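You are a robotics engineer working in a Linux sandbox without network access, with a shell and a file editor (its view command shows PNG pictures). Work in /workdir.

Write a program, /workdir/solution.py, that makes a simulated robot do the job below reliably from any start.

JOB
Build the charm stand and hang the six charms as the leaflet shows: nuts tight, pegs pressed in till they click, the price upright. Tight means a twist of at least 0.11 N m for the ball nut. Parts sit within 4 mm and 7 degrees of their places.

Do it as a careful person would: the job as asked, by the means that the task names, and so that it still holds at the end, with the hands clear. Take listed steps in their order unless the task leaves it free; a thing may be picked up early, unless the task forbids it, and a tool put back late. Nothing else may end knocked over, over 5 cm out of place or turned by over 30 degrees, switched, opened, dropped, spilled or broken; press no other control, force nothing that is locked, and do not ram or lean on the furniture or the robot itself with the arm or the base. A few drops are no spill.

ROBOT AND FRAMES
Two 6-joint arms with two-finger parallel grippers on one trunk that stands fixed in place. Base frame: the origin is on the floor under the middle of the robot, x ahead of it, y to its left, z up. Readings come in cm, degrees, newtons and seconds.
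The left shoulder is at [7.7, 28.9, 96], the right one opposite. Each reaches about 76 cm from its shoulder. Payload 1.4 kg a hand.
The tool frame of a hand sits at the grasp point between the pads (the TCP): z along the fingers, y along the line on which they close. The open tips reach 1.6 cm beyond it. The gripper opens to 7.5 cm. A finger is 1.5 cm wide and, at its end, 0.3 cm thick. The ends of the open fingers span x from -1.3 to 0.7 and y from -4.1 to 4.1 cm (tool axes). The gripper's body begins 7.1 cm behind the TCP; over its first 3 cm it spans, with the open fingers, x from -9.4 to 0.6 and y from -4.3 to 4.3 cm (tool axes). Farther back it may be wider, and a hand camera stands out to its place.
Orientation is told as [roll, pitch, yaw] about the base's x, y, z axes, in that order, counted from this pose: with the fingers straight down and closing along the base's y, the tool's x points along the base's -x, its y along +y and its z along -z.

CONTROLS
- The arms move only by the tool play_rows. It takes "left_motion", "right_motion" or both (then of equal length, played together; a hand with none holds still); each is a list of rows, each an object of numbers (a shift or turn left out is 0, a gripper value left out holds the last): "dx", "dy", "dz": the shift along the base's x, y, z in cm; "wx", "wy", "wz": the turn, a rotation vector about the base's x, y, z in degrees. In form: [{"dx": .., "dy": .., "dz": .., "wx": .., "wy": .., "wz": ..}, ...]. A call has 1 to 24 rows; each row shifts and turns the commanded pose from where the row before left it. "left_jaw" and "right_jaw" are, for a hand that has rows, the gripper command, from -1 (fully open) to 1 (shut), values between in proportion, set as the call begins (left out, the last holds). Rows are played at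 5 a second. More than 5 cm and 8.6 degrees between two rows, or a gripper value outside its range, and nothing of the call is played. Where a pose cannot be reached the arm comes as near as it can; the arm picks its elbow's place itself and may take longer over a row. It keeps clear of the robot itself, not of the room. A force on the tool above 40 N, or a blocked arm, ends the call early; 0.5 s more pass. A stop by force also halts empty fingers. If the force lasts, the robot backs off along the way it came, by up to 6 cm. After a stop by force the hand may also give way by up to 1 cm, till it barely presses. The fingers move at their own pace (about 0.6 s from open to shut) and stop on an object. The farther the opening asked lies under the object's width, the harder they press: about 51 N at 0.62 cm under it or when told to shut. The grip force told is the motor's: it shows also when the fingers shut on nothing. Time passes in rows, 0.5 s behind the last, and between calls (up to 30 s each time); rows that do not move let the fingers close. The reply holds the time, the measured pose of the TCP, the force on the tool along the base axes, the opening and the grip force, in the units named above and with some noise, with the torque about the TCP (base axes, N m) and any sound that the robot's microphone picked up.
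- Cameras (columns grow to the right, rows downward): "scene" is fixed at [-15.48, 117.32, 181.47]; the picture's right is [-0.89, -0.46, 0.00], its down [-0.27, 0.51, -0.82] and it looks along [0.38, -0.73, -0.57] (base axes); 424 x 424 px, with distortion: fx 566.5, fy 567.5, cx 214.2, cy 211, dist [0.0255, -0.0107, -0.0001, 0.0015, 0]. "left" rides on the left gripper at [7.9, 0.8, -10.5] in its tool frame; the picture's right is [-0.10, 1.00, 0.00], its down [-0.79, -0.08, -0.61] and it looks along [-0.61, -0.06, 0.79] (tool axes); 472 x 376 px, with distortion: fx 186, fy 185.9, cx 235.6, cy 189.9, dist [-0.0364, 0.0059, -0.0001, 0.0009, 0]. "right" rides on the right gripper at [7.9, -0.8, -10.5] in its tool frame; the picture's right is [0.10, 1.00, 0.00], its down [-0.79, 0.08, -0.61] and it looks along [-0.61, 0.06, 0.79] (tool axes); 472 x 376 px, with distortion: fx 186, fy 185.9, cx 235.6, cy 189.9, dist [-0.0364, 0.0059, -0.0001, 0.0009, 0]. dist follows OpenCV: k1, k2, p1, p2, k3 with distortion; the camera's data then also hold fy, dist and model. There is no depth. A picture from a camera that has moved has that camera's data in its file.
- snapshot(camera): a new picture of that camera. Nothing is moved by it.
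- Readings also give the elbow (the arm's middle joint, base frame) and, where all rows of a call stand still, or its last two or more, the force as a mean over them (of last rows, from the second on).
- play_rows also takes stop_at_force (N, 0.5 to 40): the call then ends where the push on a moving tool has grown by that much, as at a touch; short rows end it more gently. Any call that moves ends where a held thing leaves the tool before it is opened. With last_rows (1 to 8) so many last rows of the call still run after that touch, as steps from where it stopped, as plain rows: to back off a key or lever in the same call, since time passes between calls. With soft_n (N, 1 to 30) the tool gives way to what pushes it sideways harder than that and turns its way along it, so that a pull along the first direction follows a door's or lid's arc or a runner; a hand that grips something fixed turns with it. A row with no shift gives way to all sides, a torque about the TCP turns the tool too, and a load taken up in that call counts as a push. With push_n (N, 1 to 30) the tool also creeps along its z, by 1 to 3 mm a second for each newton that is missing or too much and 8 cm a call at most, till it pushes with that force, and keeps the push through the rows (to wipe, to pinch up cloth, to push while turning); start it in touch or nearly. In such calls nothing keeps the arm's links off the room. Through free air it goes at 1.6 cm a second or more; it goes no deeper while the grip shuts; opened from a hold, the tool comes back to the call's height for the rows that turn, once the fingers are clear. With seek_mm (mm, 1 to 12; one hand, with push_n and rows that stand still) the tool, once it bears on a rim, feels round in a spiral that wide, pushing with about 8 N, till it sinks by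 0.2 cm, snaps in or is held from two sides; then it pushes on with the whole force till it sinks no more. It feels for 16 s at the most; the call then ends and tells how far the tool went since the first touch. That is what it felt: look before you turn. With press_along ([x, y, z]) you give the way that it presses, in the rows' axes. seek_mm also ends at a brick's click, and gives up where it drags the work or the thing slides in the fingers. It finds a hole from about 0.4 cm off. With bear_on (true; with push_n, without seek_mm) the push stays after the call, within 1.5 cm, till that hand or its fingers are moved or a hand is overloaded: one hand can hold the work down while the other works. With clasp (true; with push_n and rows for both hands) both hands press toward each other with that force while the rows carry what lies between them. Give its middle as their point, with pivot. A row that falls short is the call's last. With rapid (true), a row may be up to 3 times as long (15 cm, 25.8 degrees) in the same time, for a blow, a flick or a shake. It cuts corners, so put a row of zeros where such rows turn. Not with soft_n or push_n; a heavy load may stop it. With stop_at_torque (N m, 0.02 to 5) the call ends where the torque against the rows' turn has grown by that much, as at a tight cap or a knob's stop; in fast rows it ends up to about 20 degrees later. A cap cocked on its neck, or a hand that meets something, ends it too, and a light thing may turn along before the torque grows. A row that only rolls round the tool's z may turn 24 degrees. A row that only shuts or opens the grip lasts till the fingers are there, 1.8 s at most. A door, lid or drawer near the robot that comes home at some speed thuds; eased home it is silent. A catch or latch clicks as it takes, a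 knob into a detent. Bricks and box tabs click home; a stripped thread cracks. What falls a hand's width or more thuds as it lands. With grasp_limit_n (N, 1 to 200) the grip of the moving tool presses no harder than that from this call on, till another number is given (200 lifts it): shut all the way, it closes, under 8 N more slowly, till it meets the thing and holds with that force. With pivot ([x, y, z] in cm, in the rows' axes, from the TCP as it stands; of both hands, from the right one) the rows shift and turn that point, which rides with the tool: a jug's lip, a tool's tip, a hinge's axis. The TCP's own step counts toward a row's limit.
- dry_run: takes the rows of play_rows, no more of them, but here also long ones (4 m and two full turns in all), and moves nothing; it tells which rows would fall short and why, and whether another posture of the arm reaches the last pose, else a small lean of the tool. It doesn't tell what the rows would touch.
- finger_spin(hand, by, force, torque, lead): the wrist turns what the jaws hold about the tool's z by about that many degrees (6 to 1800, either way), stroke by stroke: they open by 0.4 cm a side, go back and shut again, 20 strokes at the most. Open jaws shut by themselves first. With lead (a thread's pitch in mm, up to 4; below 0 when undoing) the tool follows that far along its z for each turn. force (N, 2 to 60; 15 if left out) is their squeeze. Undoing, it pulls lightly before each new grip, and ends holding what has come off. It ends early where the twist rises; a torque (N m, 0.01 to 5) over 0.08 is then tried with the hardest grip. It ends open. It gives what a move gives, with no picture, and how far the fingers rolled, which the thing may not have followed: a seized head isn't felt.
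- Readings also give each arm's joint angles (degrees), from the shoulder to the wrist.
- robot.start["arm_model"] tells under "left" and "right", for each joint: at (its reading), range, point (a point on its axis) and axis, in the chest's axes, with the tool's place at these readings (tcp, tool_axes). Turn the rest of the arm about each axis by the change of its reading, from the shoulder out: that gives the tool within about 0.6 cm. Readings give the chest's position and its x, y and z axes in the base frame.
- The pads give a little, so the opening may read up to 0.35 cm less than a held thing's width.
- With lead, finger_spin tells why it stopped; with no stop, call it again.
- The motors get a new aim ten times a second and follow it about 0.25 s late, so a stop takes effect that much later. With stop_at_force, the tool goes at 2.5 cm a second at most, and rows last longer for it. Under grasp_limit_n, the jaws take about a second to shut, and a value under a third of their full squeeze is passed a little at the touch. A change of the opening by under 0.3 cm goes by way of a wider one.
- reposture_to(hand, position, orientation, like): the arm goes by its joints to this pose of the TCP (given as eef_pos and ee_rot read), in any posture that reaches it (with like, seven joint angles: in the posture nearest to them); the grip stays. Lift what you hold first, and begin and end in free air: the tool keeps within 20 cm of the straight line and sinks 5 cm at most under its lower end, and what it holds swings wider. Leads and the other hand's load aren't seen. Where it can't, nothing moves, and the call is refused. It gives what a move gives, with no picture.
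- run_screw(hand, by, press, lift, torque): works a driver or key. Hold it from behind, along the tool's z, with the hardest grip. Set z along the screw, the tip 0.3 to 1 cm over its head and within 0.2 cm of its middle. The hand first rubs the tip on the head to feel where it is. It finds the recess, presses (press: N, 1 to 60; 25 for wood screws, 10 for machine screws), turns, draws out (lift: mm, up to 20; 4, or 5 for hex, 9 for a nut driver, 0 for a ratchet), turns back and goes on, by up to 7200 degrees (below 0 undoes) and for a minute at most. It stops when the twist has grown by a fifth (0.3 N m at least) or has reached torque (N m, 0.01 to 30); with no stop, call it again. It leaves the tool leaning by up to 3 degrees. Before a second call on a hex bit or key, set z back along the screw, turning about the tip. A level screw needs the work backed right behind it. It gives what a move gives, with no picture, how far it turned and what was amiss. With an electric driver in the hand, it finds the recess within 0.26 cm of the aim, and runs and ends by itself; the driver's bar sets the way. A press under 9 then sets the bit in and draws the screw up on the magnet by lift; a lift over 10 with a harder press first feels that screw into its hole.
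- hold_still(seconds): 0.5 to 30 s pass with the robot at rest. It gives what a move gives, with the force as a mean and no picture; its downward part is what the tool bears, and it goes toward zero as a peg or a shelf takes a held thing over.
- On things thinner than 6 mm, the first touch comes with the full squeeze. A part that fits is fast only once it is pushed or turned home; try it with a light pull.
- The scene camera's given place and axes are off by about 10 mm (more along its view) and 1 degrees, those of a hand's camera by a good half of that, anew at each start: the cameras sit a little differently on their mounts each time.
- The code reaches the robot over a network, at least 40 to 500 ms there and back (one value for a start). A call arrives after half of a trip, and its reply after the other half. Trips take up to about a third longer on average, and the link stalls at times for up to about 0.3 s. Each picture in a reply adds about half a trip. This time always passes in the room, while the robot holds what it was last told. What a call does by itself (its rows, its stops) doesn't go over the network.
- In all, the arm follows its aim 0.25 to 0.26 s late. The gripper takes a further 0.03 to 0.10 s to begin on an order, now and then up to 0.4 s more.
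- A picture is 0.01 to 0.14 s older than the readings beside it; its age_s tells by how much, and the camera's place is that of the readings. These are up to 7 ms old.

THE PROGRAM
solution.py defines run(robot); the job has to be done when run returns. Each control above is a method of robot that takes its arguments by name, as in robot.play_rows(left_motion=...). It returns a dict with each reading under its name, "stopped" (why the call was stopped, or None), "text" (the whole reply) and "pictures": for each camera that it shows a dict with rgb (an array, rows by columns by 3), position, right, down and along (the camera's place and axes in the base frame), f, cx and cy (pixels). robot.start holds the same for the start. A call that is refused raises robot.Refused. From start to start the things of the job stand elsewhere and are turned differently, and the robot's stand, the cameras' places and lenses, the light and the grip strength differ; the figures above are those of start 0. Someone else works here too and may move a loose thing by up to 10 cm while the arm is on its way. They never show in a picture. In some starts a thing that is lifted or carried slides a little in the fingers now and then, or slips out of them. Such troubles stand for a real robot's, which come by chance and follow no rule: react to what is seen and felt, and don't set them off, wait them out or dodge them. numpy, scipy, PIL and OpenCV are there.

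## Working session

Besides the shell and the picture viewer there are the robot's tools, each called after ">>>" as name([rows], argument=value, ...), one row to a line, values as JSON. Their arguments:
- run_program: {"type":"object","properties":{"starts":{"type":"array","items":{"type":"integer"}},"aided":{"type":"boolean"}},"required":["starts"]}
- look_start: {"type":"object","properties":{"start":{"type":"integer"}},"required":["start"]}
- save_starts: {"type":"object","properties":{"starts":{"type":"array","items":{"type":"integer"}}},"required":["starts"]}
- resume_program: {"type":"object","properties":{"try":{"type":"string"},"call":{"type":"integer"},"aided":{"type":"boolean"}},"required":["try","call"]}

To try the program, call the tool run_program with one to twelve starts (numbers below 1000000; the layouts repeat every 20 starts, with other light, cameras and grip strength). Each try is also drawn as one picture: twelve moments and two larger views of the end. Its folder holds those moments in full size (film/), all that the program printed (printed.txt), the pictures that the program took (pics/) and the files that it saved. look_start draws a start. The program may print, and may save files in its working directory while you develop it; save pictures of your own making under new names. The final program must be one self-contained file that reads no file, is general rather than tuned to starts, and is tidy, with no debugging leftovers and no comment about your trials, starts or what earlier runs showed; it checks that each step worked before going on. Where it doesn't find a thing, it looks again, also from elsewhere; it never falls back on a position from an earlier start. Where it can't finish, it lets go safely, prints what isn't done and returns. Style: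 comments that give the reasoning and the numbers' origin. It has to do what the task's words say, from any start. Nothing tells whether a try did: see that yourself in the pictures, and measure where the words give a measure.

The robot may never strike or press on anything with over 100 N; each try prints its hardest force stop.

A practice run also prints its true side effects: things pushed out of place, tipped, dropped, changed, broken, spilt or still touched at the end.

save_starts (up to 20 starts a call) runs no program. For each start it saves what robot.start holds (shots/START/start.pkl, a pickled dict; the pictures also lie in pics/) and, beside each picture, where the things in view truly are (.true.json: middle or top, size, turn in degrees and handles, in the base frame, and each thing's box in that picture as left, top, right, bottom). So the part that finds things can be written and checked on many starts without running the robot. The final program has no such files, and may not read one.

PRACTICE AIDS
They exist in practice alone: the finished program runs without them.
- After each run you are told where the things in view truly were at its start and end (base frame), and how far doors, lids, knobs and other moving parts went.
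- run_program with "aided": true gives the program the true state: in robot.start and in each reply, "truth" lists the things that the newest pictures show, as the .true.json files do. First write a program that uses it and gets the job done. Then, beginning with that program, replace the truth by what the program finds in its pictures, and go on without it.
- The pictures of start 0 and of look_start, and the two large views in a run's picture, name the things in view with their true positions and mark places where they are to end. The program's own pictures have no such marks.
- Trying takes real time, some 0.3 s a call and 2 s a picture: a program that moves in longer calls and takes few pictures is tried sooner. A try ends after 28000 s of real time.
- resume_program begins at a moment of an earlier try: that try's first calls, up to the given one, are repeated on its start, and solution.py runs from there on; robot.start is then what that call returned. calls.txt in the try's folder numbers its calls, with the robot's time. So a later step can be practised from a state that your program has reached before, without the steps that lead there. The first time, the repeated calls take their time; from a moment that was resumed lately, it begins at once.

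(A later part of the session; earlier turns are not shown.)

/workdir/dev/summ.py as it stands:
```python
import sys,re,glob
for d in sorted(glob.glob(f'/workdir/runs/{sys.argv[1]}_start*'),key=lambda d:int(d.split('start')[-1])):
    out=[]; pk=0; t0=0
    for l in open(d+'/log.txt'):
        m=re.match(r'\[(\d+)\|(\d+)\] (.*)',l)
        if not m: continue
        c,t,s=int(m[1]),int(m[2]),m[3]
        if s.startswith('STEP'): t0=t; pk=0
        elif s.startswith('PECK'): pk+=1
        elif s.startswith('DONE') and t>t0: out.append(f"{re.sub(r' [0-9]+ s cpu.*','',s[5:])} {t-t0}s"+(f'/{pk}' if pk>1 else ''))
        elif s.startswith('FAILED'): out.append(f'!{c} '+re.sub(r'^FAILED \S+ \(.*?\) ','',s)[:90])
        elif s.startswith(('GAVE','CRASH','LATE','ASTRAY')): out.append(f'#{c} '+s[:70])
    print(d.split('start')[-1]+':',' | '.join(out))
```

View /workdir/v/a.png

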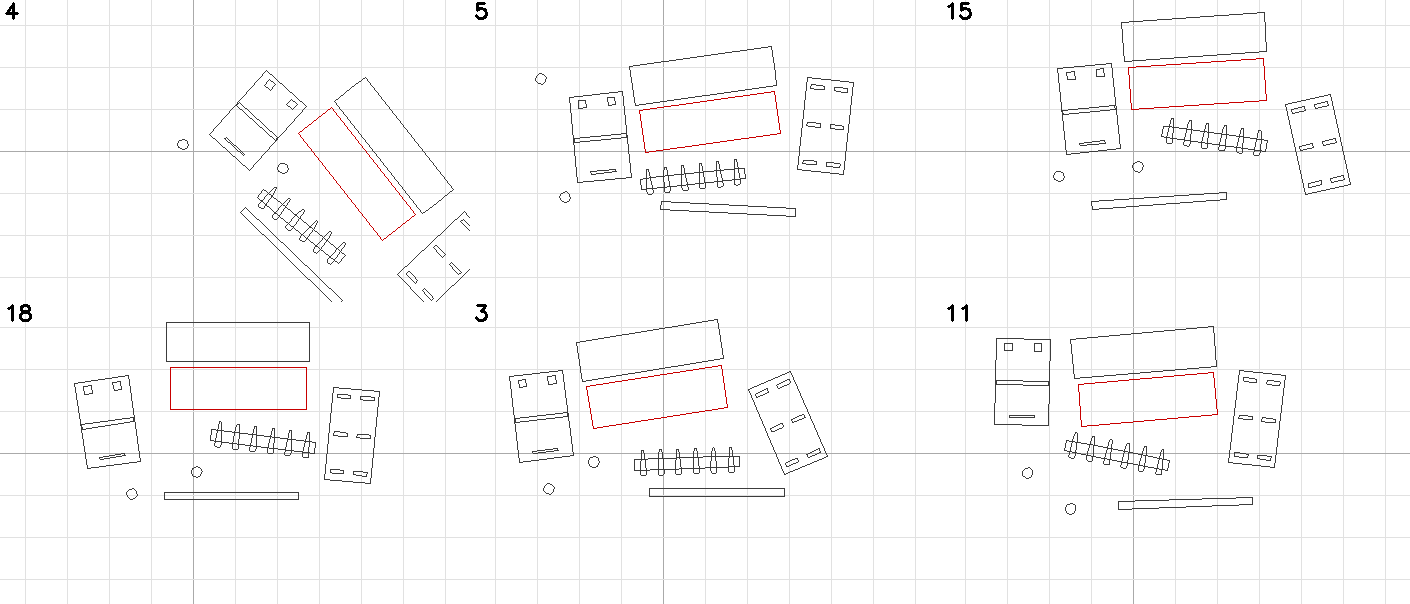

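```bash
cd /workdir; cat dev/devlog.py; ls runs | tail -30; python3 dev/summ.py 039 | cut -c1-400
```

```text
import os; os.environ['OPENBLAS_NUM_THREADS']='1'
import numpy as np
np.set_printoptions(precision=2,suppress=True,linewidth=200)
class Late(BaseException): pass
class L: end=1e18; f=None; clock=0.0; calls=0; truth=None; quiet=False
def log(*a):
    if L.quiet: return
    a=[round(x,2) if isinstance(x,(float,np.floating)) else x for x in a]
    if L.f: print(f'[{L.calls}|{L.clock:.0f}]',*a,file=L.f,flush=True)
    else: print(*a)
import cv2,pickle,time
L.n=0
def show(K,pic,sc=2):
    if L.quiet: return
    L.n+=1
    log('LOOK',L.n,pic.hand,' '.join(f'{t.name.replace(" ","")}:{t.agreement:.2f}/{t.seen}' for t in K.things.values() if t.seen>5 and (t.agreement<0.6 or t.under(K.tools['left']) or t.under(K.tools['right']))))
    if not L.f: return
    im=cv2.resize((pic.rgb[:,:,::-1]*255).astype(np.uint8),None,fx=sc,fy=sc,interpolation=cv2.INTER_CUBIC)
    th=list(K.things.values())+K.fingers['left']+K.fingers['right']; m=K.marks(pic,th)
    if len(m):
        uv,n,*_=K.linearise(pic,th,m); o,w,v=pic.match(m,uv,n,np.ones(len(m)))
        for u,k,ww,vv in zip(uv,m[:,11],w,v): cv2.circle(im,tuple(np.int32((u+.5)*sc*16-8)),9,(0,255,0) if ww>.2 else (0,0,255) if vv and k==0 else (255,128,0),-1,cv2.LINE_AA,4)
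    os.makedirs('o',exist_ok=True); cv2.imwrite(f'o/{L.n}.jpg',im[::-1,::-1],[cv2.IMWRITE_JPEG_QUALITY,88])
class Spy:
    """Counts and logs the robot's calls."""
    def __init__(s,robot): s.r=robot; s.start=robot.start; s.Refused=robot.Refused; s.last=robot.start; L.truth=robot.start.get('truth')
    def __getattr__(s,name):
        def call(**k):
            if time.time()>L.end: raise Late()
            try: r=getattr(s.r,name)(**k)
            except s.Refused as e: log('REFUSED',name,str(e)[:200]); raise
            L.calls+=1; L.clock=r.get('clock',L.clock); L.truth=r.get('truth') or L.truth
            if 'clock' in r: s.last=r
            extra=[l for l in r['text'].split('\n') if l and not l.startswith(('clock','left_','right_','chest','stops so far')) and 'joints allow' not in l]
            if extra and name!='snapshot': log('  !!',name,' | '.join(extra)[:400])
            return r
        return call
import copy,traceback,sys
def shapes_of(K): return {**K.shapes,'F0':K.fingers['left'][0].shape,'F1':K.fingers['left'][1].shape,'F2':K.fingers['right'][0].shape,'F3':K.fingers['right'][1].shape,'palm':K.tools['left'].shape,'fore':K.forearm,'wrist':K.wrist}
def light(p):
    p=copy.copy(p); p.maps={}; p.tint=p.rgb=None; return p
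def write(K,extra,f):
    ids={id(v):k for k,v in shapes_of(K).items()}; C=copy.copy(K); C.robot=None; C.known_grips={}; C.pictures={h:light(p) for h,p in K.pictures.items()}
    class P(pickle.Pickler):
        def persistent_id(s,o): return ids.get(id(o))
    P(open(f,'wb')).dump((C,extra))
def restore(f,fresh):
    S=shapes_of(fresh)
    class U(pickle.Unpickler):
        def persistent_load(s,k): return S[k]
    K,extra=U(open(f,'rb')).load(); K.__class__=type(fresh)
    for k,v in fresh.__dict__.items(): K.__dict__.setdefault(k,v)
    K.shapes=fresh.shapes
    if K.motors is fresh.motors: K.motors=dict(K.q)
    return K,extra
class Still:
    class Refused(Exception): pass
    def __init__(s,st=0): s.start=pickle.load(open(f'/workdir/shots/{st}/start.pkl','rb'))
    def reposture_to(s,**k): raise s.Refused()
def dump(K,pic):
    if L.f:
        os.makedirs('o',exist_ok=True); p=copy.copy(pic); p.maps={}; p.tint=None; p.rgb=(pic.rgb*255+.5).astype(np.uint8); write(K,(p,L.truth),f'o/{L.n+1}.pkl')
def save(K,tag): write(K,(L.calls,L.n),f'ck_{tag}.pkl'); log('CHECKPOINT',tag,'call',L.calls)
def begin(robot,cls,ck=None):
    L.f=open('log.txt','w'); L.t=open('trace.txt','w')
    if not ck: return cls(Spy(robot))
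    K,(L.calls,L.n)=restore('/workdir/runs/'+ck+'.pkl',cls(Still())); K.robot=Spy(robot); return K
def trace(K,hand,aim,n):
    if L.f:
        import built; A=built.chain(hand,aim)[0]; B=built.chain(hand,K.q[hand])[0]
        print(f'[{L.calls}|{L.clock:.0f}]',hand,n,'aim',A[:3,3],'miss',B[:3,3]-A[:3,3],'dq',K.q[hand]-aim,'q',K.q[hand].round(),'w',K.width[hand],file=L.t,flush=True)
def truth(name): return [(*t['centre'],t['yaw'],t['tilt']) for t in L.truth or [] if name in t['name']]
def guarded(f):
    def run(robot):
        try: f(robot)
        except Late: log('LATE')
        except Exception: log('CRASH',traceback.format_exc()[-900:])
    return run
def soft(f,*a,**k):
    import built
    try: return f(*a,**k)
    except built.Failed as e: log('failed:',str(e)[:100])
def tell(K,tag,*names):
    K.robot.snapshot(camera='scene'); log(tag,*[truth(n) for n in names])

def job(robot,cls,ck=None,first=None,last=None,skip=(),ahead=None,limit=1e9):
    """Runs the steps with checkpoints; goes on after a failed step where it can."""
    import built
    t0=time.time(); L.end=t0+limit; K=begin(robot,cls,ck)
    if not ck: K.survey(); save(K,'survey')
    if ahead: ahead(K)
    on=first is None; gave=0
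    for what,step,*args in K.steps():
        what=what or 'draw'; on=on or what==first
        if not on or what.startswith(tuple(skip)): continue
        t=time.time(); log('STEP',what)
        try: K.attempt(step,*args); log('DONE',what,round(time.time()-t),'s cpu',round(time.process_time())); save(K,what.replace(' ','_'))
        except (built.Failed,KeyError) as e:
            log('GAVE UP',what,repr(e)); gave+=1
            if gave>2 or what in ('left post','right post','rail'): break
            for h in ('left','right'):
                if K.load(h): soft(K.lay_down,h)
            K.lost.clear()
        if what==last: break
    log('ASTRAY',K.finish()); K.robot.snapshot(camera='scene')
    for t in L.truth or []: log('END',t['name'],t['centre'],t['yaw'],t['tilt'])
    return K
037_start54
037_start56
038_start60
038_start61
038_start62
038_start63
038_start66
038_start67
038_start69
038_start71
038_start72
038_start73
038_start76
038_start79
039_start80
039_start81
039_start83
039_start86
039_start87
039_start89
039_start90
039_start91
039_start92
039_start93
039_start96
039_start99
040_start89
041_start3
041_start89
042_start89
80: left post 53s | draw 31s | right post 146s/5 | rail 107s/2 | price 71s/2 | !378 it doesn't go in press_peg>enter | peg 1 303s/11 | !566 it doesn't go in press_peg>enter | peg 2 269s/10 | peg 3 109s/3 | peg 4 76s | peg 5 68s | peg 6 75s | star 61s | flower 53s | cloud 57s | butterfly 42s | tree 51s | house 52s | #1020 LATE
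81: left post 57s/2 | right post 53s | rail 131s/6 | price 66s/2 | !398 it doesn't go in press_peg>enter | peg 1 253s/10 | !589 it doesn't go in press_peg>enter | peg 2 273s/13 | !803 it doesn't go in press_peg>enter | peg 3 229s/11 | !1004 it doesn't go in press_peg>enter | peg 4 233s/10 | !1196 it doesn't go in press_peg>enter | #1207 LATE
83: left post 47s | draw 28s | right post 79s | rail 105s/2 | draw 34s | price 64s/2 | peg 1 169s/7 | !460 it doesn't go in press_peg>enter | peg 2 250s/10 | peg 3 127s/4 | peg 4 118s/4 | !856 it doesn't go in press_peg>enter | peg 5 361s/10 | peg 6 74s | !969 the fingers don't get round it hang>fetch>hand_over>reach_in | #980 LATE
86: left post 43s | !232 it doesn't go in install>enter | !242 no way to hold it install>fetch>chain_of | !249 no way to hold it install>fetch>chain_of | right post 291s/10 | rail 91s/2 | price 51s | !514 it doesn't go in press_peg>enter | peg 1 248s/11 | peg 2 129s/5 | !823 it doesn't go in press_peg>enter | peg 3 237s/10 | peg 4 106s/4 | peg 5 132s/7 | peg 6 78s/2 | star 49s | flower 43s | #1196
87: !21 it has slid in the fingers install>fetch>pick | !40 the fingers missed it install>fetch>pick>clasp | !58 the fingers missed it install>fetch>pick>clasp | !73 the fingers missed it install>fetch>pick>clasp | !88 the fingers missed it install>fetch>pick>clasp | #97 GAVE UP left post Failed('the fingers missed it') | #99 ASTRAY []
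89: left post 42s | draw 26s | right post 86s/3 | !240 it doesn't go in bridge>enter | !372 it doesn't go in bridge>enter | !497 it doesn't go in bridge>enter | !614 it doesn't go in bridge>enter | !739 it doesn't go in bridge>enter | #750 GAVE UP rail Failed("it doesn't go in") | #758 ASTRAY []
90: left post 49s | draw 31s | right post 59s | rail 79s/2 | price 62s | !322 it doesn't go in press_peg>enter | peg 1 293s/11 | peg 2 71s | !577 it doesn't go in press_peg>enter | peg 3 299s/10 | peg 4 121s/3 | !830 it doesn't go in press_peg>enter | peg 5 273s/10 | #926 LATE
91: left post 48s | right post 80s | rail 95s/2 | draw 33s | price 44s | !316 it doesn't go in press_peg>enter | peg 1 328s/13 | peg 2 99s/2 | !481 it has been moved press_peg>fetch>pick>reach_in>check | !490 no way to hold it press_peg>fetch>chain_of | !498 no way to hold it press_peg>fetch>chain_of | !506 no way to hold it press_peg>fetch>chain_of | peg 3 127s | draw 27s | peg 4 122s/4 | !813 it
92: left post 42s | draw 27s | right post 80s | !221 it doesn't go in bridge>enter | !237 out of reach bridge>enter>move>straight | !248 no way to hold it bridge>fetch>chain_of | !255 no way to hold it bridge>fetch>chain_of | !262 no way to hold it bridge>fetch>chain_of | #269 GAVE UP rail Failed('no way to hold it') | #277 ASTRAY []
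93: left post 68s/2 | right post 116s | !113 no free way bridge>fetch>hand_over>reach_in>travel>route | rail 297s/9 | price 73s | !431 it doesn't go in press_peg>enter | peg 1 368s/11 | !651 it doesn't go in press_peg>enter | peg 2 336s/10 | !845 it doesn't go in press_peg>enter | peg 3 354s/11 | #972 LATE
96: left post 52s | right post 136s/6 | rail 104s/2 | price 62s | !384 it doesn't go in press_peg>enter | peg 1 286s/10 | !548 it doesn't go in press_peg>enter | peg 2 250s/10 | !708 it doesn't go in press_peg>enter | peg 3 343s/14 | peg 4 75s | !1028 it doesn't go in press_peg>enter | #1063 LATE
99: left post 46s | draw 31s | right post 123s/4 | !251 it doesn't go in bridge>enter | !302 it hasn't stayed bridge>sink>let_go | !317 the rail is lost find | !330 the rail is lost find | !343 the rail is lost find | #352 GAVE UP rail Failed('the rail is lost') | #354 ASTRAY []
```

```bash
cd /workdir/runs; for r in 039_start80 039_start83 039_start90 039_start96; do grep DONE $r/log.txt | tail -1; grep -c LOOK $r/log.txt; tail -1 $r/log.txt; stat -c '%w %y' $r/log.txt; done; nproc; grep -h DONE 039_start80/log.txt
```

```text
[990|1645] DONE house 64 s cpu 197
373
[1020|1713] LATE
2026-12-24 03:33:35.657266561 +0000 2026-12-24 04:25:20.641397524 +0000
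[948|1478] DONE peg 6 135 s cpu 180
351
[980|1535] LATE
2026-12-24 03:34:35.653269091 +0000 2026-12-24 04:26:16.377399875 +0000
[872|1427] DONE draw 0 s cpu 178
336
[926|1519] LATE
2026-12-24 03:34:07.049267885 +0000 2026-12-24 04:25:49.397398737 +0000
[862|1350] DONE draw 0 s cpu 189
372
[1063|1638] LATE
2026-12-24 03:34:10.725268040 +0000 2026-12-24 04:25:52.873398883 +0000
2
[42|74] DONE left post 104 s cpu 14
[61|105] DONE draw 63 s cpu 18
[146|251] DONE right post 297 s cpu 33
[203|358] DONE rail 195 s cpu 43
[203|358] DONE draw 0 s cpu 43
[242|429] DONE price 135 s cpu 51
[242|429] DONE draw 0 s cpu 51
[439|732] DONE peg 1 606 s cpu 83
[439|732] DONE draw 0 s cpu 83
[608|1001] DONE peg 2 534 s cpu 113
[608|1001] DONE draw 0 s cpu 113
[674|1110] DONE peg 3 211 s cpu 125
[674|1110] DONE draw 0 s cpu 125
[716|1186] DONE peg 4 158 s cpu 133
[716|1186] DONE draw 0 s cpu 133
[755|1254] DONE peg 5 165 s cpu 141
[755|1254] DONE draw 0 s cpu 141
[796|1329] DONE peg 6 163 s cpu 152
[831|1390] DONE star 66 s cpu 159
[864|1443] DONE flower 60 s cpu 166
[897|1500] DONE cloud 69 s cpu 176
[925|1542] DONE butterfly 51 s cpu 182
[958|1593] DONE tree 60 s cpu 189
[990|1645] DONE house 64 s cpu 197
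```

```bash
cd /workdir; cat src/65_looking.py src/45_finding.py
```

```text
# ---------------------------------------------------------------- looking round

# Where the hands look from, as TCP, heading and lean: first from over the table's near
# edge, then to the sides and down behind the racks.
VIEWS = [("left", (30, 22, 104), -10, 25), ("right", (30, -22, 104), 5, 25),
         ("right", (32, -33, 104), -25, 18), ("left", (37, 30, 102), 5, 14),
         ("right", (36, -14, 100), 5, 16), ("left", (52, 24, 103), -5, 30), ("left", (36, 8, 102), -35, 16),
         ("right", (48, -28, 102), 0, 25), ("left", (60, 30, 100), -15, 35)]
LONG_AXIS = {"post": Z, "rail": Y}


def parallax(rays):
    """How unsure a spot's place is when it is seen along these rays, each to half a pixel or 0.0027 radians."""
    squares = (rays ** 2).sum(-1)[..., None, None]
    told = ((np.eye(3) - rays[..., None] * rays[..., None, :] / squares) / squares).sum(-3)
    return 0.0027 * np.sqrt(np.trace(np.linalg.inv(told + 1e-5 * np.eye(3)), axis1=-2, axis2=-1))


class Looking(Grips):
    """Finds the kit and keeps up with it."""

    def __init__(self, robot):
        super().__init__(robot)
        self.seated = set()

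    def accord(self, thing):
        """How well the last picture bore out a thing and what it carries; 1 if it showed too little.

        Long edges still agree when a thing has slid along them, so the worse direction counts."""
        family = self.family(thing)
        tally = sum(part.tally for part in family)
        return min((hits / seen for seen, hits in tally.T if seen >= 6 * len(family) ** 0.5), default=1.0)

    def tallied(self, things):
        """How many of their edges' points the last picture could show, and how many it bore out."""
        return sum(thing.tally.sum(1) for thing in things)

    def strayed(self, pic, thing):
        """The new pose of a loose thing that the picture shows elsewhere, or None."""
        family, (x, y) = self.family(thing), thing.pose[:2, 3]
        nut = kind_of(thing.name) == "nut"
        places = table_grid(0.6 if nut else 1.0, (x - 12, x + 12), (y - 12, y + 12))
        places = places[self.clearance(places + Z, [thing]) > 1.0]
        headings = [0] if nut else heading(thing.pose) + np.arange(-18, 19, 6)
        T, rating = self.search(pic, [thing] + [part for part in family if part is not thing], places, headings)
        log("   strayed?", thing.name, self.accord(thing), rating, T is not None and gap(T, thing.pose))  #D
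        if rating > (0.65 if nut else 0.45) and gap(T, thing.pose)[0] > 0.7:
            return flat(*T[:2, 3], heading(T))
        return None

    def slid(self, pic, thing):
        """The shift by which a long part has slid along itself, or None. Only its ends and holes can tell."""
        marks, axis = self.marks(pic, [thing]), LONG_AXIS[kind_of(thing.name)]
        shifts = np.outer(np.arange(-40, 41) * 0.12, axis)
        moved = np.tile(marks, (len(shifts), 1))
        moved[:, :3] += np.repeat(shifts, len(marks), 0)
        uv, normal, *_ = self.linearise(pic, [thing], moved)
        hits = (pic.match(moved, uv, normal, np.full(len(moved), 1.3))[1] > 0.2).reshape(len(shifts), -1).sum(1)
        best = (hits - 0.8 * np.abs(shifts @ axis)).argmax()
        log("   slid?", thing.name, hits[40], hits[best], shifts[best] @ axis)  #D
        return shifts[best] if hits[best] > hits[40] + 4 and norm(shifts[best]) > 0.4 else None

    def follow(self, pic, wary=False):
        """Corrects the estimate by a picture. Where that fits badly, bolder explanations are tried."""
        things, before = list(self.things.values()), self.state()

        def try_out(about, change, *args):
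            nonlocal before
            after, (seen, hits) = self.state(), self.tallied(about)
            self.restore(before)
            change(*args)
            changed = self.state()
            self.fit(pic, things)
            more_seen, more_hits = self.tallied(about) - (seen, hits)
            if more_hits > 2 and 2 * more_hits - more_seen > 9 + 0.08 * seen:
                log("   BETTER", about[0].name if about is not things else "refit", hits, seen, self.tallied(about), about[0].pose[:2, 3])  #D
                before = changed
            else:
                self.restore(after)

        self.fit(pic, things)
        if self.tallied(things) @ (1, -2) > 0:
            try_out(things, self.doubt, self.tools[pic.hand], 5 * SLACK)
        for thing in things:
            if thing.parent is None and self.accord(thing) < (0.7 if wary else 0.4):
                T = self.strayed(pic, thing)
                if T is not None:
                    try_out(self.family(thing), self.put, thing.name, None, T, ON_TABLE)
            free = thing.parent is None or thing.parent in self.tools.values()
            if free and kind_of(thing.name) in LONG_AXIS and thing.agreement > 0.4 and self.tallied([thing]) @ (1, -1) > 7:
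                shift = self.slid(pic, thing)
                if shift is not None:
                    spread = 0.3 * ON_TABLE if thing.parent is None else [0.2, 0.2, 0.2, 1, 1, 1]
                    try_out([thing], self.put, thing.name, thing.parent, thing.local @ pose(shift), spread)

    def look(self, hand, wanted=(), wary=False):
        """Takes a picture, searches it for the wanted things and corrects the estimate by it."""
        pic = self.picture(hand)
        if hand not in self.seated and self.width[hand] > 7 and self.seat(pic):
            self.seated.add(hand)
        loose = [self[name] for name in LOOSE if name in self.things]
        if loose and self.uncertainty(loose[0], self.eyes[hand])[3:].max() > 2:
            self.aim(pic, list(self.things.values()))
        for name in wanted:
            self.discover(pic, name)
        # Pictures from nearly the same place share their errors, so some doubt has to come back.
        for thing in self.things.values():
            self.cov[thing.rows, thing.rows] += self.surprise(thing) * 0.03 ** 2
        dump(self, pic)  #D
        self.follow(pic, wary)
        show(self, pic)  #D
        return pic

    def glance(self, *hands):
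        """Looks with these hands, or both; each thing's tally is then that of all the pictures."""
        tallies = []
        for hand in hands or HANDS:
            self.look(hand)
            tallies.append([thing.tally for thing in self.things.values()])
        for thing, tally in zip(self.things.values(), np.sum(tallies, 0)):
            thing.tally = tally

    def doubt_after(self, hand, T, thing, other, points):
        """How unsure the thing's points would be against other after a look with the tool at T."""
        joints, pic = self.joints[hand], self.pictures[hand]
        things = [t for t in self.things.values() if t.under(self.root(thing)) or t.under(self.root(other))]
        joints.read(self.aim_at(hand, T))
        marks = self.marks(pic, things)
        cov = self.cov.copy()
        cov[self.tools[hand].rows, self.tools[hand].rows] += np.diag(SLACK ** 2)
        if len(marks):
            _, _, depth, _, J = self.linearise(pic, things, marks)
            owner = marks[:, 12].astype(int)
            weight = 1 / ((0.3 ** 2 + (0.02 * pic.f[0] / depth) ** 2) * (1 + np.bincount(owner)[owner] / 30))
            cov = np.linalg.solve(np.eye(len(cov)) + cov @ (J.T * weight) @ J, cov)
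        joints.read(self.q[hand])
        J = np.vstack([(carry(pose(-np.asarray(point))) @ self.relative(other, thing))[:3] for point in points])
        return math.sqrt(np.trace(J @ cov @ J.T) / len(points))

    def watch(self, hand, thing, other, points, anew=False):
        """Takes a hand to where its camera tells most about the thing's points against other; anew, from another side."""
        spot = apply(thing.pose, points).mean(0)
        eyes = []
        for yaw, lean, distance, aside, below in self.random.uniform([-90, 0, 14, -0.7, 0.1], [90, 80, 45, 0.7, 0.7], (2000, 5)):
            # The gripper fills the other half of the picture.
            eyes.append(tool((0, 0, 0), yaw, lean) @ self.mounts[hand])
            eyes[-1][:3, 3] = spot - distance * eyes[-1][:3, :3] @ unit([aside, -below, 1])
        poses, rays = np.array(eyes) @ inv(self.mounts[hand]), spot - np.array(eyes)[:, :3, 3]
        # One camera judges distance badly, so this one should look across the other's sight.
        sights = [spot - self.eyes[h].pose[:3, 3] for h in (hand, OTHER[hand])]
        blur = parallax(np.stack([rays, rays * 0 + sights[1]], 1)) * thing.under(self.tools[OTHER[hand]])
        postures = self.aim_at(hand, poses)
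        fine = (leeway(postures) > 6) & (unit(rays) @ unit(sights[0]) < (0.9 if anew else 2))
        if kind_of(thing.name) == "peg":
            fine &= unit(rays)[:, 2] < -0.34  # in a level view it would merge with the pegs that are in
        order = np.argsort(blur + 0.06 * self.random.random(len(blur)))
        obstacles = self.obstacles([hand])
        free = (i for i in order[fine[order]] if obstacles.room(self.arm(hand, postures[i], OPEN), 4) > 3.5)
        ranked = sorted(itertools.islice(free, 40), key=lambda i: blur[i] + self.doubt_after(hand, poses[i], thing, other, points))
        for i in ranked[:3]:
            with contextlib.suppress(NoWay):
                log("  watch", blur[i], self.doubt_after(hand, poses[i], thing, other, points), rays[i])  #D
                return self.travel(hand, poses[i], OPEN)

    def room(self):
        """The room's frame, which the racks are roughly square to."""
        headings = [heading(self[name].pose) for name in LOOSE[1:5] if name in self.things]
        return flat(0, 0, 45 * round(np.median(headings or 0) / 45), 0)

    def views(self):
        """Takes the hands to one view after another, the second time round a little elsewhere; yields the hand."""
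        for scatter, (hand, place, yaw, lean) in itertools.product((0, 1), VIEWS):
            shift, turn = self.random.uniform(-1, 1, (2, 3)) * scatter * [[7, 7, 3], [20, 8, 0]]
            with contextlib.suppress(NoWay):
                self.travel(hand, tool(place + shift, yaw + heading(self.room()) + turn[0], lean + turn[1]))
                yield hand

    def survey(self):
        """Looks from one place after another until each loose thing has been found and seen again."""
        proof = dict.fromkeys(LOOSE, 0)
        self.glide({hand: [self.aim_at(hand, tool(*view))] for hand, *view in VIEWS[:2]})
        for i, hand in enumerate(self.views()):
            pic = self.look(hand, [name for name in LOOSE if name not in self.things], wary=True)
            for name in [name for name in LOOSE if name in self.things and self[name].seen > 8]:
                accord = min(self.accord(self[name]), self[name].agreement)
                proof[name] = proof[name] + 1 if accord > 0.45 else min(proof[name] - 1, 1) if accord < 0.25 else proof[name]
                if proof[name] < 1 and accord < 0.25:
                    self.forget(name)
                    proof[name] = 0
            if "charm rack" in self.things:
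                self.sort_charms(pic)
            log("survey", i, proof)  #D
            if i > 2 and min(proof.values()) > 1:
                break
        missing = [name for name in LOOSE if name not in self.things]
        if missing:
            raise Failed("not found: " + ", ".join(missing))
        self.take_stock()

    def take_stock(self):
        """Enters what isn't kit: the room, and the leaflet behind the plinth."""
        room, rack = self.room(), self["charm rack"]
        self.furnish(room, min(WALL, apply(inv(room) @ rack.pose, rack.shape.corners)[:, 1].min() - 4))
        plinth = self["plinth"].pose
        if plinth[:3, 0] @ plinth[:3, 3] < 0:
            plinth = plinth @ pose(R=rot(180 * Z))
        # The leaflet leans back from 6 cm or more behind the plinth's middle, and behind any nut that lies there.
        nuts = apply(inv(plinth), [self[name].pose[:3, 3] for name in LOOSE[5:]])
        behind = max([6.5] + [x + 5 for x, y, _ in nuts if abs(y) < 21])
        self.fixed.append((bare_box((0, -17, 0), (3, 17, 25)), plinth @ pose(behind * X, rot(15 * Y))))
        self.spots = apply(self["rail"].pose, np.outer(np.arange(-14, 15, 4), Y))
# ---------------------------------------------------------------- finding things

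LOOSE = ("plinth", "kit rack", "peg rack", "rail", "charm rack", "nut 0", "nut 1")
IN_RACK = np.array([0.03, 0.03, 0.02, 0.4, 0.4, 0.7])


def table_grid(step, x=(14, 80), y=(-72, 48)):
    return np.stack(np.meshgrid(np.arange(*x, step), np.arange(*y, step), [TABLE]), -1).reshape(-1, 3)


class Kit(Scene):
    """The scene, with ways to find the kit in it and to keep up with it."""

    def __init__(self, mounts):
        super().__init__(mounts)
        self.slot_colours = np.zeros((6, 6))

    def clearance(self, points, but=(), things=None):
        """About how far points are from the nearest known thing."""
        least = np.full(len(points), np.inf)
        for thing in things or self.things.values():
            if not any(thing.under(other) for other in but):
                local = apply(inv(thing.pose), points)
                for planes, *_ in thing.shape.solids:
                    least = np.minimum(least, (local @ planes[:, :3].T + planes[:, 3]).max(1))
        return least

    def colour_at(self, pic, points, material):
        return pic.lookup(apply(inv(self.eyes[pic.hand].pose), points)[None], material)[0]

    def charm_colours(self, pic, rack):
        """How much of each charm's colour shows over each slot of the rack at that pose."""
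        spots = np.array([[(x - 0.2, y + dy, z) for dy in (-0.8, -0.4, 0, 0.4, 0.8) for z in (2.2, 2.6, 3.0)]
                          for x, y in CHARM_SLOTS]).reshape(-1, 3)
        return np.array([self.colour_at(pic, apply(rack, spots), M[name]).reshape(6, -1).mean(1) for name in CHARMS])

    def sort_charms(self, pic):
        rack = self["charm rack"]
        self.slot_colours += self.charm_colours(pic, rack.pose)
        for name, slot in zip(CHARMS, linear_sum_assignment(-self.slot_colours)[1]):
            place = pose([*CHARM_SLOTS[slot], RING_HEIGHT[name]])
            if name not in self.things or gap(self[name].local, place)[0] > 2:
                self.put(name, rack, place, IN_RACK * [4, 3, 2, 3, 5, 3])

    def darkness(self, pic, thing, T):
        """How much darker the thing's openings are than the wood round them, were it at T."""
        S = thing.shape.sharp[thing.shape.sharp[:, 14] > 0]
        Q = apply(inv(self.eyes[pic.hand].pose) @ T, np.stack([S[:, :3] - 0.3 * S[:, 9:12], S[:, :3] + 0.5 * S[:, 9:12]]))
        uv = pic.project(Q)
        light = sample(pic.tint, uv)[..., 2]
        return float((np.clip(light[1] - light[0], -0.4, 0.4) * pic.within(Q, uv).all(0) * S[:, 12]).sum())

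    def discover(self, pic, name):
        """Looks all over the table for a thing that isn't known yet."""
        nut = name.startswith("nut")
        thing = Frame(name, self.shapes["nut" if nut else name])
        held = [Frame(part, self.shapes[kind_of(part)], thing, pose(p)) for part, p in RACKS.get(name, {}).items()]
        places = table_grid(0.6 if nut else 1.0)
        material = int(thing.shape.sharp[0, 13])
        coloured = np.max([self.colour_at(pic, places + [dx, 0, 1.5], material) for dx in (0, 3 * (name in RACKS))], 0)
        places = places[coloured > 0.25]
        places = places[self.clearance(places + Z) > 1.0]
        if not len(places):
            return False
        # The kit faces the robot, more or less; only the plinth is alike enough to lie either way round.
        T, rating = self.search(pic, [thing] + held, places, [0] if nut else np.arange(-75, 76, 6))
        log("   search", name, round(rating, 2), T is not None and T[:2, 3])  #D
        if rating < (0.6 if nut else 0.4):
            return False
        if name == "kit rack":
            board = apply(T, [(7.5, y, z) for y in np.arange(-5, 6) for z in (3.2, 6.2)])
            if self.colour_at(pic, board, M["teal"]).mean() < 0.4:
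                return False
        if name == "rail":
            # The table's edge has the same colour, but no table in front of it.
            side = np.sign(apply(inv(T), self.eyes[pic.hand].pose[:3, 3])[0])
            if self.colour_at(pic, apply(T, [(2.2 * side, y, 0) for y in range(-14, 15)]), M["white"]).mean() < 0.4:
                return False
        if name == "charm rack" and (self.charm_colours(pic, T).max(1) > 0.1).sum() < 3:
            return False
        thing = self.put(name, None, flat(*T[:2, 3], heading(T)), ON_TABLE * [3, 3, 0, 0, 0, 0 if nut else 2])
        for part in held:
            self.put(part.name, thing, part.local, IN_RACK * ([6, 1, 1, 0, 1, 1] if name == "peg rack" else 1))
        return True
```

```bash
cd /workdir; cat src/50_arms.py; sed -n 60,160p src/10_geometry.py; python3 -c "
import cv2,numpy as np
a=[cv2.resize(cv2.imread(f'shots/{s}/pics/'+sorted(f for f in __import__('os').listdir(f'shots/{s}/pics') if f.endswith('scene.png'))[0]),None,fx=1.6,fy=1.6) for s in (4,5)]
cv2.imwrite('v/a.png',np.hstack(a))"
```

```text
# ---------------------------------------------------------------- moving the arms
# The joints are springs with friction. So all rows are worked out as joint angles: each
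# joint is told to go past its aim by as much as it will trail, and a force is asked for by
# winding up each joint by its share.

STIFFNESS = np.array([80.0, 80, 80, 10, 10, 10])  # N m per radian, from the sag under known loads
JERK = np.array([0.07, 0.15, 0.22, 0.3, 0.25, 0.18])  # the scatter of where they stop, as they stick and slip
# A motor runs ahead of its joint by a share of its windup. The first joint, which carries no
# weight, also gives at first and stays behind within its gears' play. (By the same calibration.)
FLEX = np.array([0.04, 0.06, 0.035, 0.05, 0.06, 0.08])
GIVE, PLAY = np.array([0.2, 0, 0, 0, 0, 0]), np.array([0.09, 0, 0, 0, 0, 0])
OPEN = 7.5


class Failed(Exception):
    """A step can't go on as it was planned."""


class NoWay(Failed):
    """A move wasn't begun."""


def trailing(hand, q):
    """How far the joints stay behind their command; friction grows with the weight that they carry."""
    elbow, wrist, cross = np.linalg.norm((chain(hand, q)[1][2:5] - arm_base(hand))[:, :2], axis=1) - 2
    return np.array([0.5, 0.38 + 0.012 * elbow + 0.021 * wrist, 1.0, 0.65 + 0.054 * abs(cross - wrist), 0.7, 0.65])


def windup(links, force, at):
    """The joint angles that make the tool press with a force (N) at a point."""
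    _, points, axes = links
    return np.degrees(np.cross(axes, at - points) @ force / 100 / STIFFNESS)


def surest_step(J, error, q):
    """The joints' step that undoes the error best, given that each joint that moves at all adds its scatter."""
    best = np.inf, None
    jerk = JERK / [1, 1, max(math.sin(math.radians(q[2] - BEND)), 0.3), 1, 1, 1]  # a nearly straight elbow is erratic
    for moving in itertools.product((0, 1), repeat=6):
        A = J * moving
        step = np.linalg.solve(A.T @ A + 1e-3 * np.eye(6), -A.T @ error)
        best = min(best, (norm(error + A @ step) ** 2 + norm(A * jerk) ** 2, step), key=lambda pair: pair[0])
    return best[1]


def tool_reading(reply, hand):
    R = Rotation.from_euler("xyz", reply[hand + "_ee_rot"], degrees=True).as_matrix()
    return pose(reply[hand + "_eef_pos"], R @ DOWN)


def camera_reading(picture):
    axes = np.column_stack([picture["right"], picture["down"], picture["along"]])
    return pose(picture["position"], Rotation.from_matrix(axes).as_matrix())


class Arms(Kit):
    """The robot, with the estimate kept up to date by every reply."""

    def __init__(self, robot):
        start = robot.start
        self.mounts = {hand: inv(tool_reading(start, hand)) @ camera_reading(start["pictures"][hand]) for hand in HANDS}
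        super().__init__(self.mounts)
        self.robot = robot
        self.motors, self.q, self.width, self.command = {}, {}, {}, {}
        self.opening = dict.fromkeys(HANDS, OPEN)
        self.lag = {hand: np.zeros((2, 6)) for hand in HANDS}  # what trailing() misses, going down and going up
        self.sounds = ""
        self.pictures = {}
        self.take(start)
        for hand in HANDS:
            self.resync(hand)

    def note(self, hand, T):
        self.motors[hand] = posture(hand, T)
        wound = self.command.setdefault(hand, self.motors[hand]) - self.motors[hand]
        gears = self.motors[hand] - FLEX * np.clip(wound, -15, 15) - GIVE * np.clip(wound, -0.8, 0.8)
        self.q[hand] = np.clip(self.q.get(hand, gears), gears - PLAY, gears + PLAY)
        self.read(hand, self.q[hand], self.width[hand])

    def take(self, reply):
        for hand in HANDS:
            self.width[hand] = reply[hand + "_gripper_width"]
            self.note(hand, tool_reading(reply, hand))
        self.sounds += "".join(line for line in reply["text"].splitlines() if line.startswith("heard"))

    def resync(self, hand):
        """Rows are steps from a command that isn't told, so this sets it to where the arm is."""
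        self.command[hand] = self.motors[hand]
        T = chain(hand, self.motors[hand])[0]
        angles = Rotation.from_matrix(T[:3, :3] @ DOWN).as_euler("xyz", degrees=True)
        try:
            self.take(self.robot.reposture_to(hand=hand, position=T[:3, 3].tolist(), orientation=angles.tolist()))
        except self.robot.Refused:
            pass

    def play(self, commands, still=2, openings=None, insist=False, **options):
        """Plays a list of commanded postures for each hand, one to a row, and then rows that stand still.

        Returns whether stop_at_torque ended it."""
        rows = {hand: [] for hand in commands}
        for hand, path in commands.items():
            for q in path:
                A, B = chain(hand, self.command[hand])[0], chain(hand, q)[0]
                step = np.concatenate([B[:3, 3] - A[:3, 3], rotvec(B[:3, :3] @ A[:3, :3].T)])
                parts = int(max(norm(step[:3]) / 4.9, norm(step[3:]) / 8.5)) + 1  # the most that a row may take
                rows[hand] += [dict(zip(("dx", "dy", "dz", "wx", "wy", "wz"), (step / parts).tolist()))] * parts
                self.command[hand] = q
        count = max(map(len, rows.values())) + still
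        for hand in rows:
            rows[hand] += [{"dx": 0.0}] * (count - len(rows[hand]))
        for hand, opening in (openings or {}).items():
            self.opening[hand] = opening
            options[hand + "_jaw"] = float(np.clip(1 - 2 * opening / OPEN, -1, 1))
        for first in range(0, count, 24):
            reply = self.robot.play_rows(**{hand + "_motion": rows[hand][first:first + 24] for hand in rows}, **options)
            self.take(reply)
            stopped = reply["stopped"] or ""
            short = max(map(float, re.findall(r"short by ([0-9.]+) cm", reply["text"])), default=None)
            if stopped or short is not None:
                for hand in HANDS if stopped else rows:  # a stop resets the commands of both
                    self.resync(hand)
                if "torque grew" in stopped:
                    return True
                # Friction at full stretch, or a push that was asked for, also counts as a block.
                harmless = not stopped or "blocked" in stopped or insist and "its limit" in stopped
                if not (harmless and (insist or count < 5) or not stopped and short < 1 and first + 24 >= count):
                    raise Failed(stopped or "the arm falls short")
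        return False

    def jaws(self, hand, opening, **options):
        self.play({hand: []}, 2, {hand: min(opening, OPEN)}, **options)

    def ease(self, *hands):
        """Takes the windup out of the joints, so that nothing jumps when the fingers let go."""
        self.play({hand: [self.q[hand] + self.lag[hand].mean(0)] for hand in hands}, 0)

    def push(self, forces, postures=None, rows=4, still=2):
        """Presses with each hand's (force, point), from the postures or else from where the arms stand."""
        commands = {}
        for hand, (force, at) in forces.items():
            q = (postures or self.q)[hand]
            extra = windup(self.joints[hand].links(q), force, at)
            extra += np.clip(extra, -1, 1) * trailing(hand, q) + self.lag[hand].mean(0)
            commands[hand] = [self.command[hand] + (q + extra - self.command[hand]) * (i + 1) / rows for i in range(rows)]
        self.play(commands, still, insist=True)

    def aim_at(self, hand, T):
        """The readings at which the tool is truly at T, or at each of many poses."""
        return self.joints[hand].readings(T @ inv(self.tools[hand].local))

    def bearing(self, hand, q):
        """The windup that carries the hand's load."""
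        total = np.zeros(6)
        for thing in self.things.values():
            if thing.under(self.tools[hand]):
                links = self.joints[hand].links(q)
                middle = apply(links[0] @ inv(self.tools[hand].pose) @ thing.pose, thing.shape.solids[0][1])
                total += windup(links, WEIGHT.get(kind_of(thing.name), 0) * Z, middle)
        return total

    def lead(self, hand, way, pace):
        """Commands that take the arm through the postures of way, at up to pace cm a row."""
        way = np.array([self.q[hand], *way])
        lengths = []
        for a, b in zip(way, way[1:]):
            moves = np.array([jacobian(hand, q) @ (b - a) for q in (a, (a + b) / 2, b)])
            lengths.append(max(np.linalg.norm(moves[:, :3], axis=1).max(), np.linalg.norm(moves[:, 3:], axis=1).max() / 1.6))
        along = np.concatenate([[0], np.cumsum(lengths)])
        # The rows grow and shrink by 1 cm at a time, or the soft wrist would swing.
        for n in itertools.count(1):
            strides = np.minimum(np.minimum(np.arange(n), np.arange(n)[::-1]) + min(pace, 1.4) / 2, pace)
            if strides.sum() >= along[-1] - 0.3:
                break
        stops = np.cumsum(strides) * along[-1] / strides.sum()
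        path = np.column_stack([np.interp(stops, along, column) for column in way.T])
        commands, turn, side = [], way[0].copy(), np.zeros(6)
        for q in path:
            moving = np.abs(q - turn) > 0.12
            side[moving], turn[moving] = np.sign(q - turn)[moving], q[moving]
            lag = np.select([side < 0, side > 0], self.lag[hand], self.lag[hand].mean(0))
            commands.append(q + side * trailing(hand, q) + lag + self.bearing(hand, q))
        return commands, side

    def learn(self, hand, aim, side, rate):
        """Takes note of what the joints missed their aim by. Near full stretch that says nothing."""
        if self.q[hand][2] > JOINT_MIN[2] + 15:
            miss = np.clip(aim - self.q[hand], -0.6, 0.6) * np.array([side < 0, side > 0])
            self.lag[hand] = np.clip(self.lag[hand] + rate * miss, -0.45, 0.45)

    def glide(self, ways, pace=3.8, free=True, still=2, **options):
        """Moves each hand along its list of postures. In free air, what it then misses by is learnt."""
        before = dict(self.q)
        leads = {hand: self.lead(hand, way, pace) for hand, way in ways.items()}
        self.play({hand: commands for hand, (commands, _) in leads.items()}, still, **options)
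        for hand, (_, side) in leads.items():
            trace(self, hand, ways[hand][-1], len(leads[hand][0]))  #D
            if free and still:
                self.learn(hand, ways[hand][-1], side * (np.abs(self.q[hand] - before[hand]) > 1), 0.12)

    def inch(self, hand, step, brace=0.0):
        """Turns some joints by a little. The others rest midway in their friction, or that share of it to one side."""
        q, side = self.q[hand], np.sign(step)
        lag = np.select([side < 0, side > 0], self.lag[hand], self.lag[hand].mean(0))
        edge = q + lag + self.bearing(hand, q) + np.where(side, side, brace) * trailing(hand, q)
        self.play({hand: [edge + side * np.maximum(side * (self.command[hand] - edge), 0) + step]}, 1)
        trace(self, hand, q + step, 0)  #D
        if not np.any(brace):
            self.learn(hand, q + step, side, 0.3)

    def straight(self, hand, poses, within=1.0):
        """Postures along the straight lines through the poses, or within that of them at the end of the arm's reach."""
        way, A, q = [], self.tools[hand].pose, self.q[hand]
        for B in poses:
            distance, angle = gap(A, B)
            n = max(1, math.ceil(distance / 2), math.ceil(angle / 6))
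            for T in [between(A, B, (i + 1) / n) for i in range(n)]:
                way.append(np.clip(self.aim_at(hand, T), np.minimum(JOINT_MIN - 1, q), np.maximum(JOINT_MAX + 1, q)))
                if gap(self.joints[hand].links(way[-1])[0], T)[0] > within:
                    raise NoWay("out of reach")
            A = B
        return way

    def move(self, hand, *poses, pace=1.2, within=1.0, **options):
        self.glide({hand: self.straight(hand, poses, within)}, pace, **options)

    def withdraw(self, hand, shift, pace=1.2):
        """Shifts a hand as nearly by that much as it can."""
        self.move(hand, shifted(self.tools[hand].pose, shift), pace=pace, within=np.inf, insist=True)

    def wiggle(self, hand, by=0.8):
        """Swings the arm slowly to either side by so many degrees, which rubs a part that bears on a rim along it."""
        slack = trailing(hand, self.q[hand])[0]
        swings = [*np.multiply((0.5, 0.75, 1, 1, -0.3, -0.55, -0.8, -1, -1), slack + by), slack, slack, 0]
        self.play({hand: [self.command[hand] + swing * np.eye(6)[0] for swing in swings]}, 1, insist=True)

    def picture(self, hand):
        """A picture from where the last reply left the hand. The place told with it has a bias of its own, so it isn't used."""
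        pic = self.pictures[hand] = Picture(self.robot.snapshot(camera=hand)["pictures"][hand], hand)
        self.balance(pic)
        return pic

def shifted(T, d):
    return pose(T[:3, 3] + d, T[:3, :3])


def turned(T, w, about):
    """T turned by the rotation vector w round a point."""
    R = rot(w)
    return pose(R @ (T[:3, 3] - about) + about, R @ T[:3, :3])


def between(A, B, s):
    """The pose at the share s of the straight way from A to B."""
    w = rotvec(B[:3, :3] @ A[:3, :3].T)
    return pose(A[:3, 3] + s * (B[:3, 3] - A[:3, 3]), rot(s * w) @ A[:3, :3])


def gap(A, B):
    """Distance and angle between two poses."""
    return norm(A[:3, 3] - B[:3, 3]), norm(rotvec(A[:3, :3] @ B[:3, :3].T))


def heading(T):
    return math.degrees(math.atan2(T[1, 0] - T[0, 1], T[0, 0] + T[1, 1]))


def wrap(angle, period=360.0):
    return (angle + period / 2) % period - period / 2


def flat(x, y, yaw, z=TABLE):
    return pose([x, y, z], rot([0, 0, yaw]))


def tool(p, yaw=0.0, lean=0.0, roll=0.0):
    """A tool pose whose fingers lean from straight down towards the heading yaw."""
    return pose(p, rot([0, 0, yaw]) @ rot([0, -lean, 0]) @ DOWN @ rot([0, 0, roll]))


# ---------------------------------------------------------------- kinematics
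# Link lengths and ranges are those of robot.start["arm_model"]. Its third joint
# is a dummy and is left out, so a posture has six angles.

UPPER, FORE, BEND = 26.4, 25.224, 13.76  # the elbow is straight at a reading of BEND
WRIST, HAND, CRANK = 7.4, 16.63, 4.4     # the TCP lies CRANK beside the roll axis
# The ranges that are used: the shoulder leans back only so far that the elbow stays over
# the robot's own stand, and the elbow stays short of straight.
JOINT_MIN = np.array([-85.0, -35, BEND + 8, -86, 6, -116])
JOINT_MAX = np.array([85.0, 116, 165, 86, 174, 116])


def arm_base(hand):
    return np.array([6.0, 30.0 * SIDE[hand], 96.0])


def posture(hand, T):
    """Joint angles for a tool pose, or for each of an array of them. Beyond reach the elbow is straight."""
    s = SIDE[hand]
    x, y, z, p = (np.moveaxis(T[..., :3, i], -1, 0) for i in range(4))
    w = ((p - HAND * z - CRANK * x).T - arm_base(hand)).T
    az = np.arctan2(w[1], w[0])
    ca, sa = np.cos(az), np.sin(az)
    lean = np.arctan2(z[0] * ca + z[1] * sa, -z[2])
    side = np.arcsin(np.clip(z[1] * ca - z[0] * sa, -1, 1))
    r = np.hypot(w[0], w[1]) - 2.0 - WRIST * np.sin(lean)
    h = w[2] + WRIST * np.cos(lean)
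    elbow = np.arccos(np.clip((r * r + h * h - UPPER ** 2 - FORE ** 2) / (2 * UPPER * FORE), -1, 1))
    shoulder = np.arctan2(r, h) - np.arctan2(FORE * np.sin(elbow), UPPER + FORE * np.cos(elbow))
    axis5 = np.array([np.cos(lean) * ca, np.cos(lean) * sa, np.sin(lean)])
    roll = np.arctan2((y * axis5).sum(0), -(x * axis5).sum(0))
    q = np.degrees(np.stack([-s * az, shoulder, elbow, -lean - shoulder - elbow, s * side, -s * roll], -1))
    return q + [0, 0, BEND, 180 - BEND, 90, 0]


def leeway(q):
    """How far a posture, or each of many, is from the nearest end of a joint's range."""
    return np.minimum(q - JOINT_MIN, JOINT_MAX - q).min(-1)


def chain(hand, q):
    """The tool's pose at a posture, and a point and the direction of each joint's axis."""
    s = SIDE[hand]
    lean = 180 - q[1] - q[2] - q[3]
    a, b = math.radians(q[1]), math.radians(q[1] + q[2] - BEND)
    swing = rot([0, 0, -s * q[0]])
    out, across = swing[:, 0], swing[:, 1]
    leaned = swing @ rot([0, -lean, 0])
    R = leaned @ rot([s * (q[4] - 90), 0, 0]) @ DOWN @ rot([0, 0, -s * q[5]])
    shoulder = arm_base(hand) + 2.0 * out
    elbow = shoulder + UPPER * (math.sin(a) * out + math.cos(a) * Z)
    wrist = elbow + FORE * (math.sin(b) * out + math.cos(b) * Z)
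    cross = wrist - WRIST * leaned[:, 2]
    T = pose(cross + HAND * R[:, 2] + CRANK * R[:, 0], R)
    points = np.array([arm_base(hand), shoulder, elbow, wrist, cross, cross])
    return T, points, np.array([-s * Z, across, across, across, s * leaned[:, 0], -s * R[:, 2]])


def jacobian(hand, q):
    """Shift (cm) and turn (degrees) of the tool, in base axes, per degree of each joint."""
    T, points, axes = chain(hand, q)
    return np.vstack([np.radians(np.cross(axes, T[:3, 3] - points)).T, axes.T])
```

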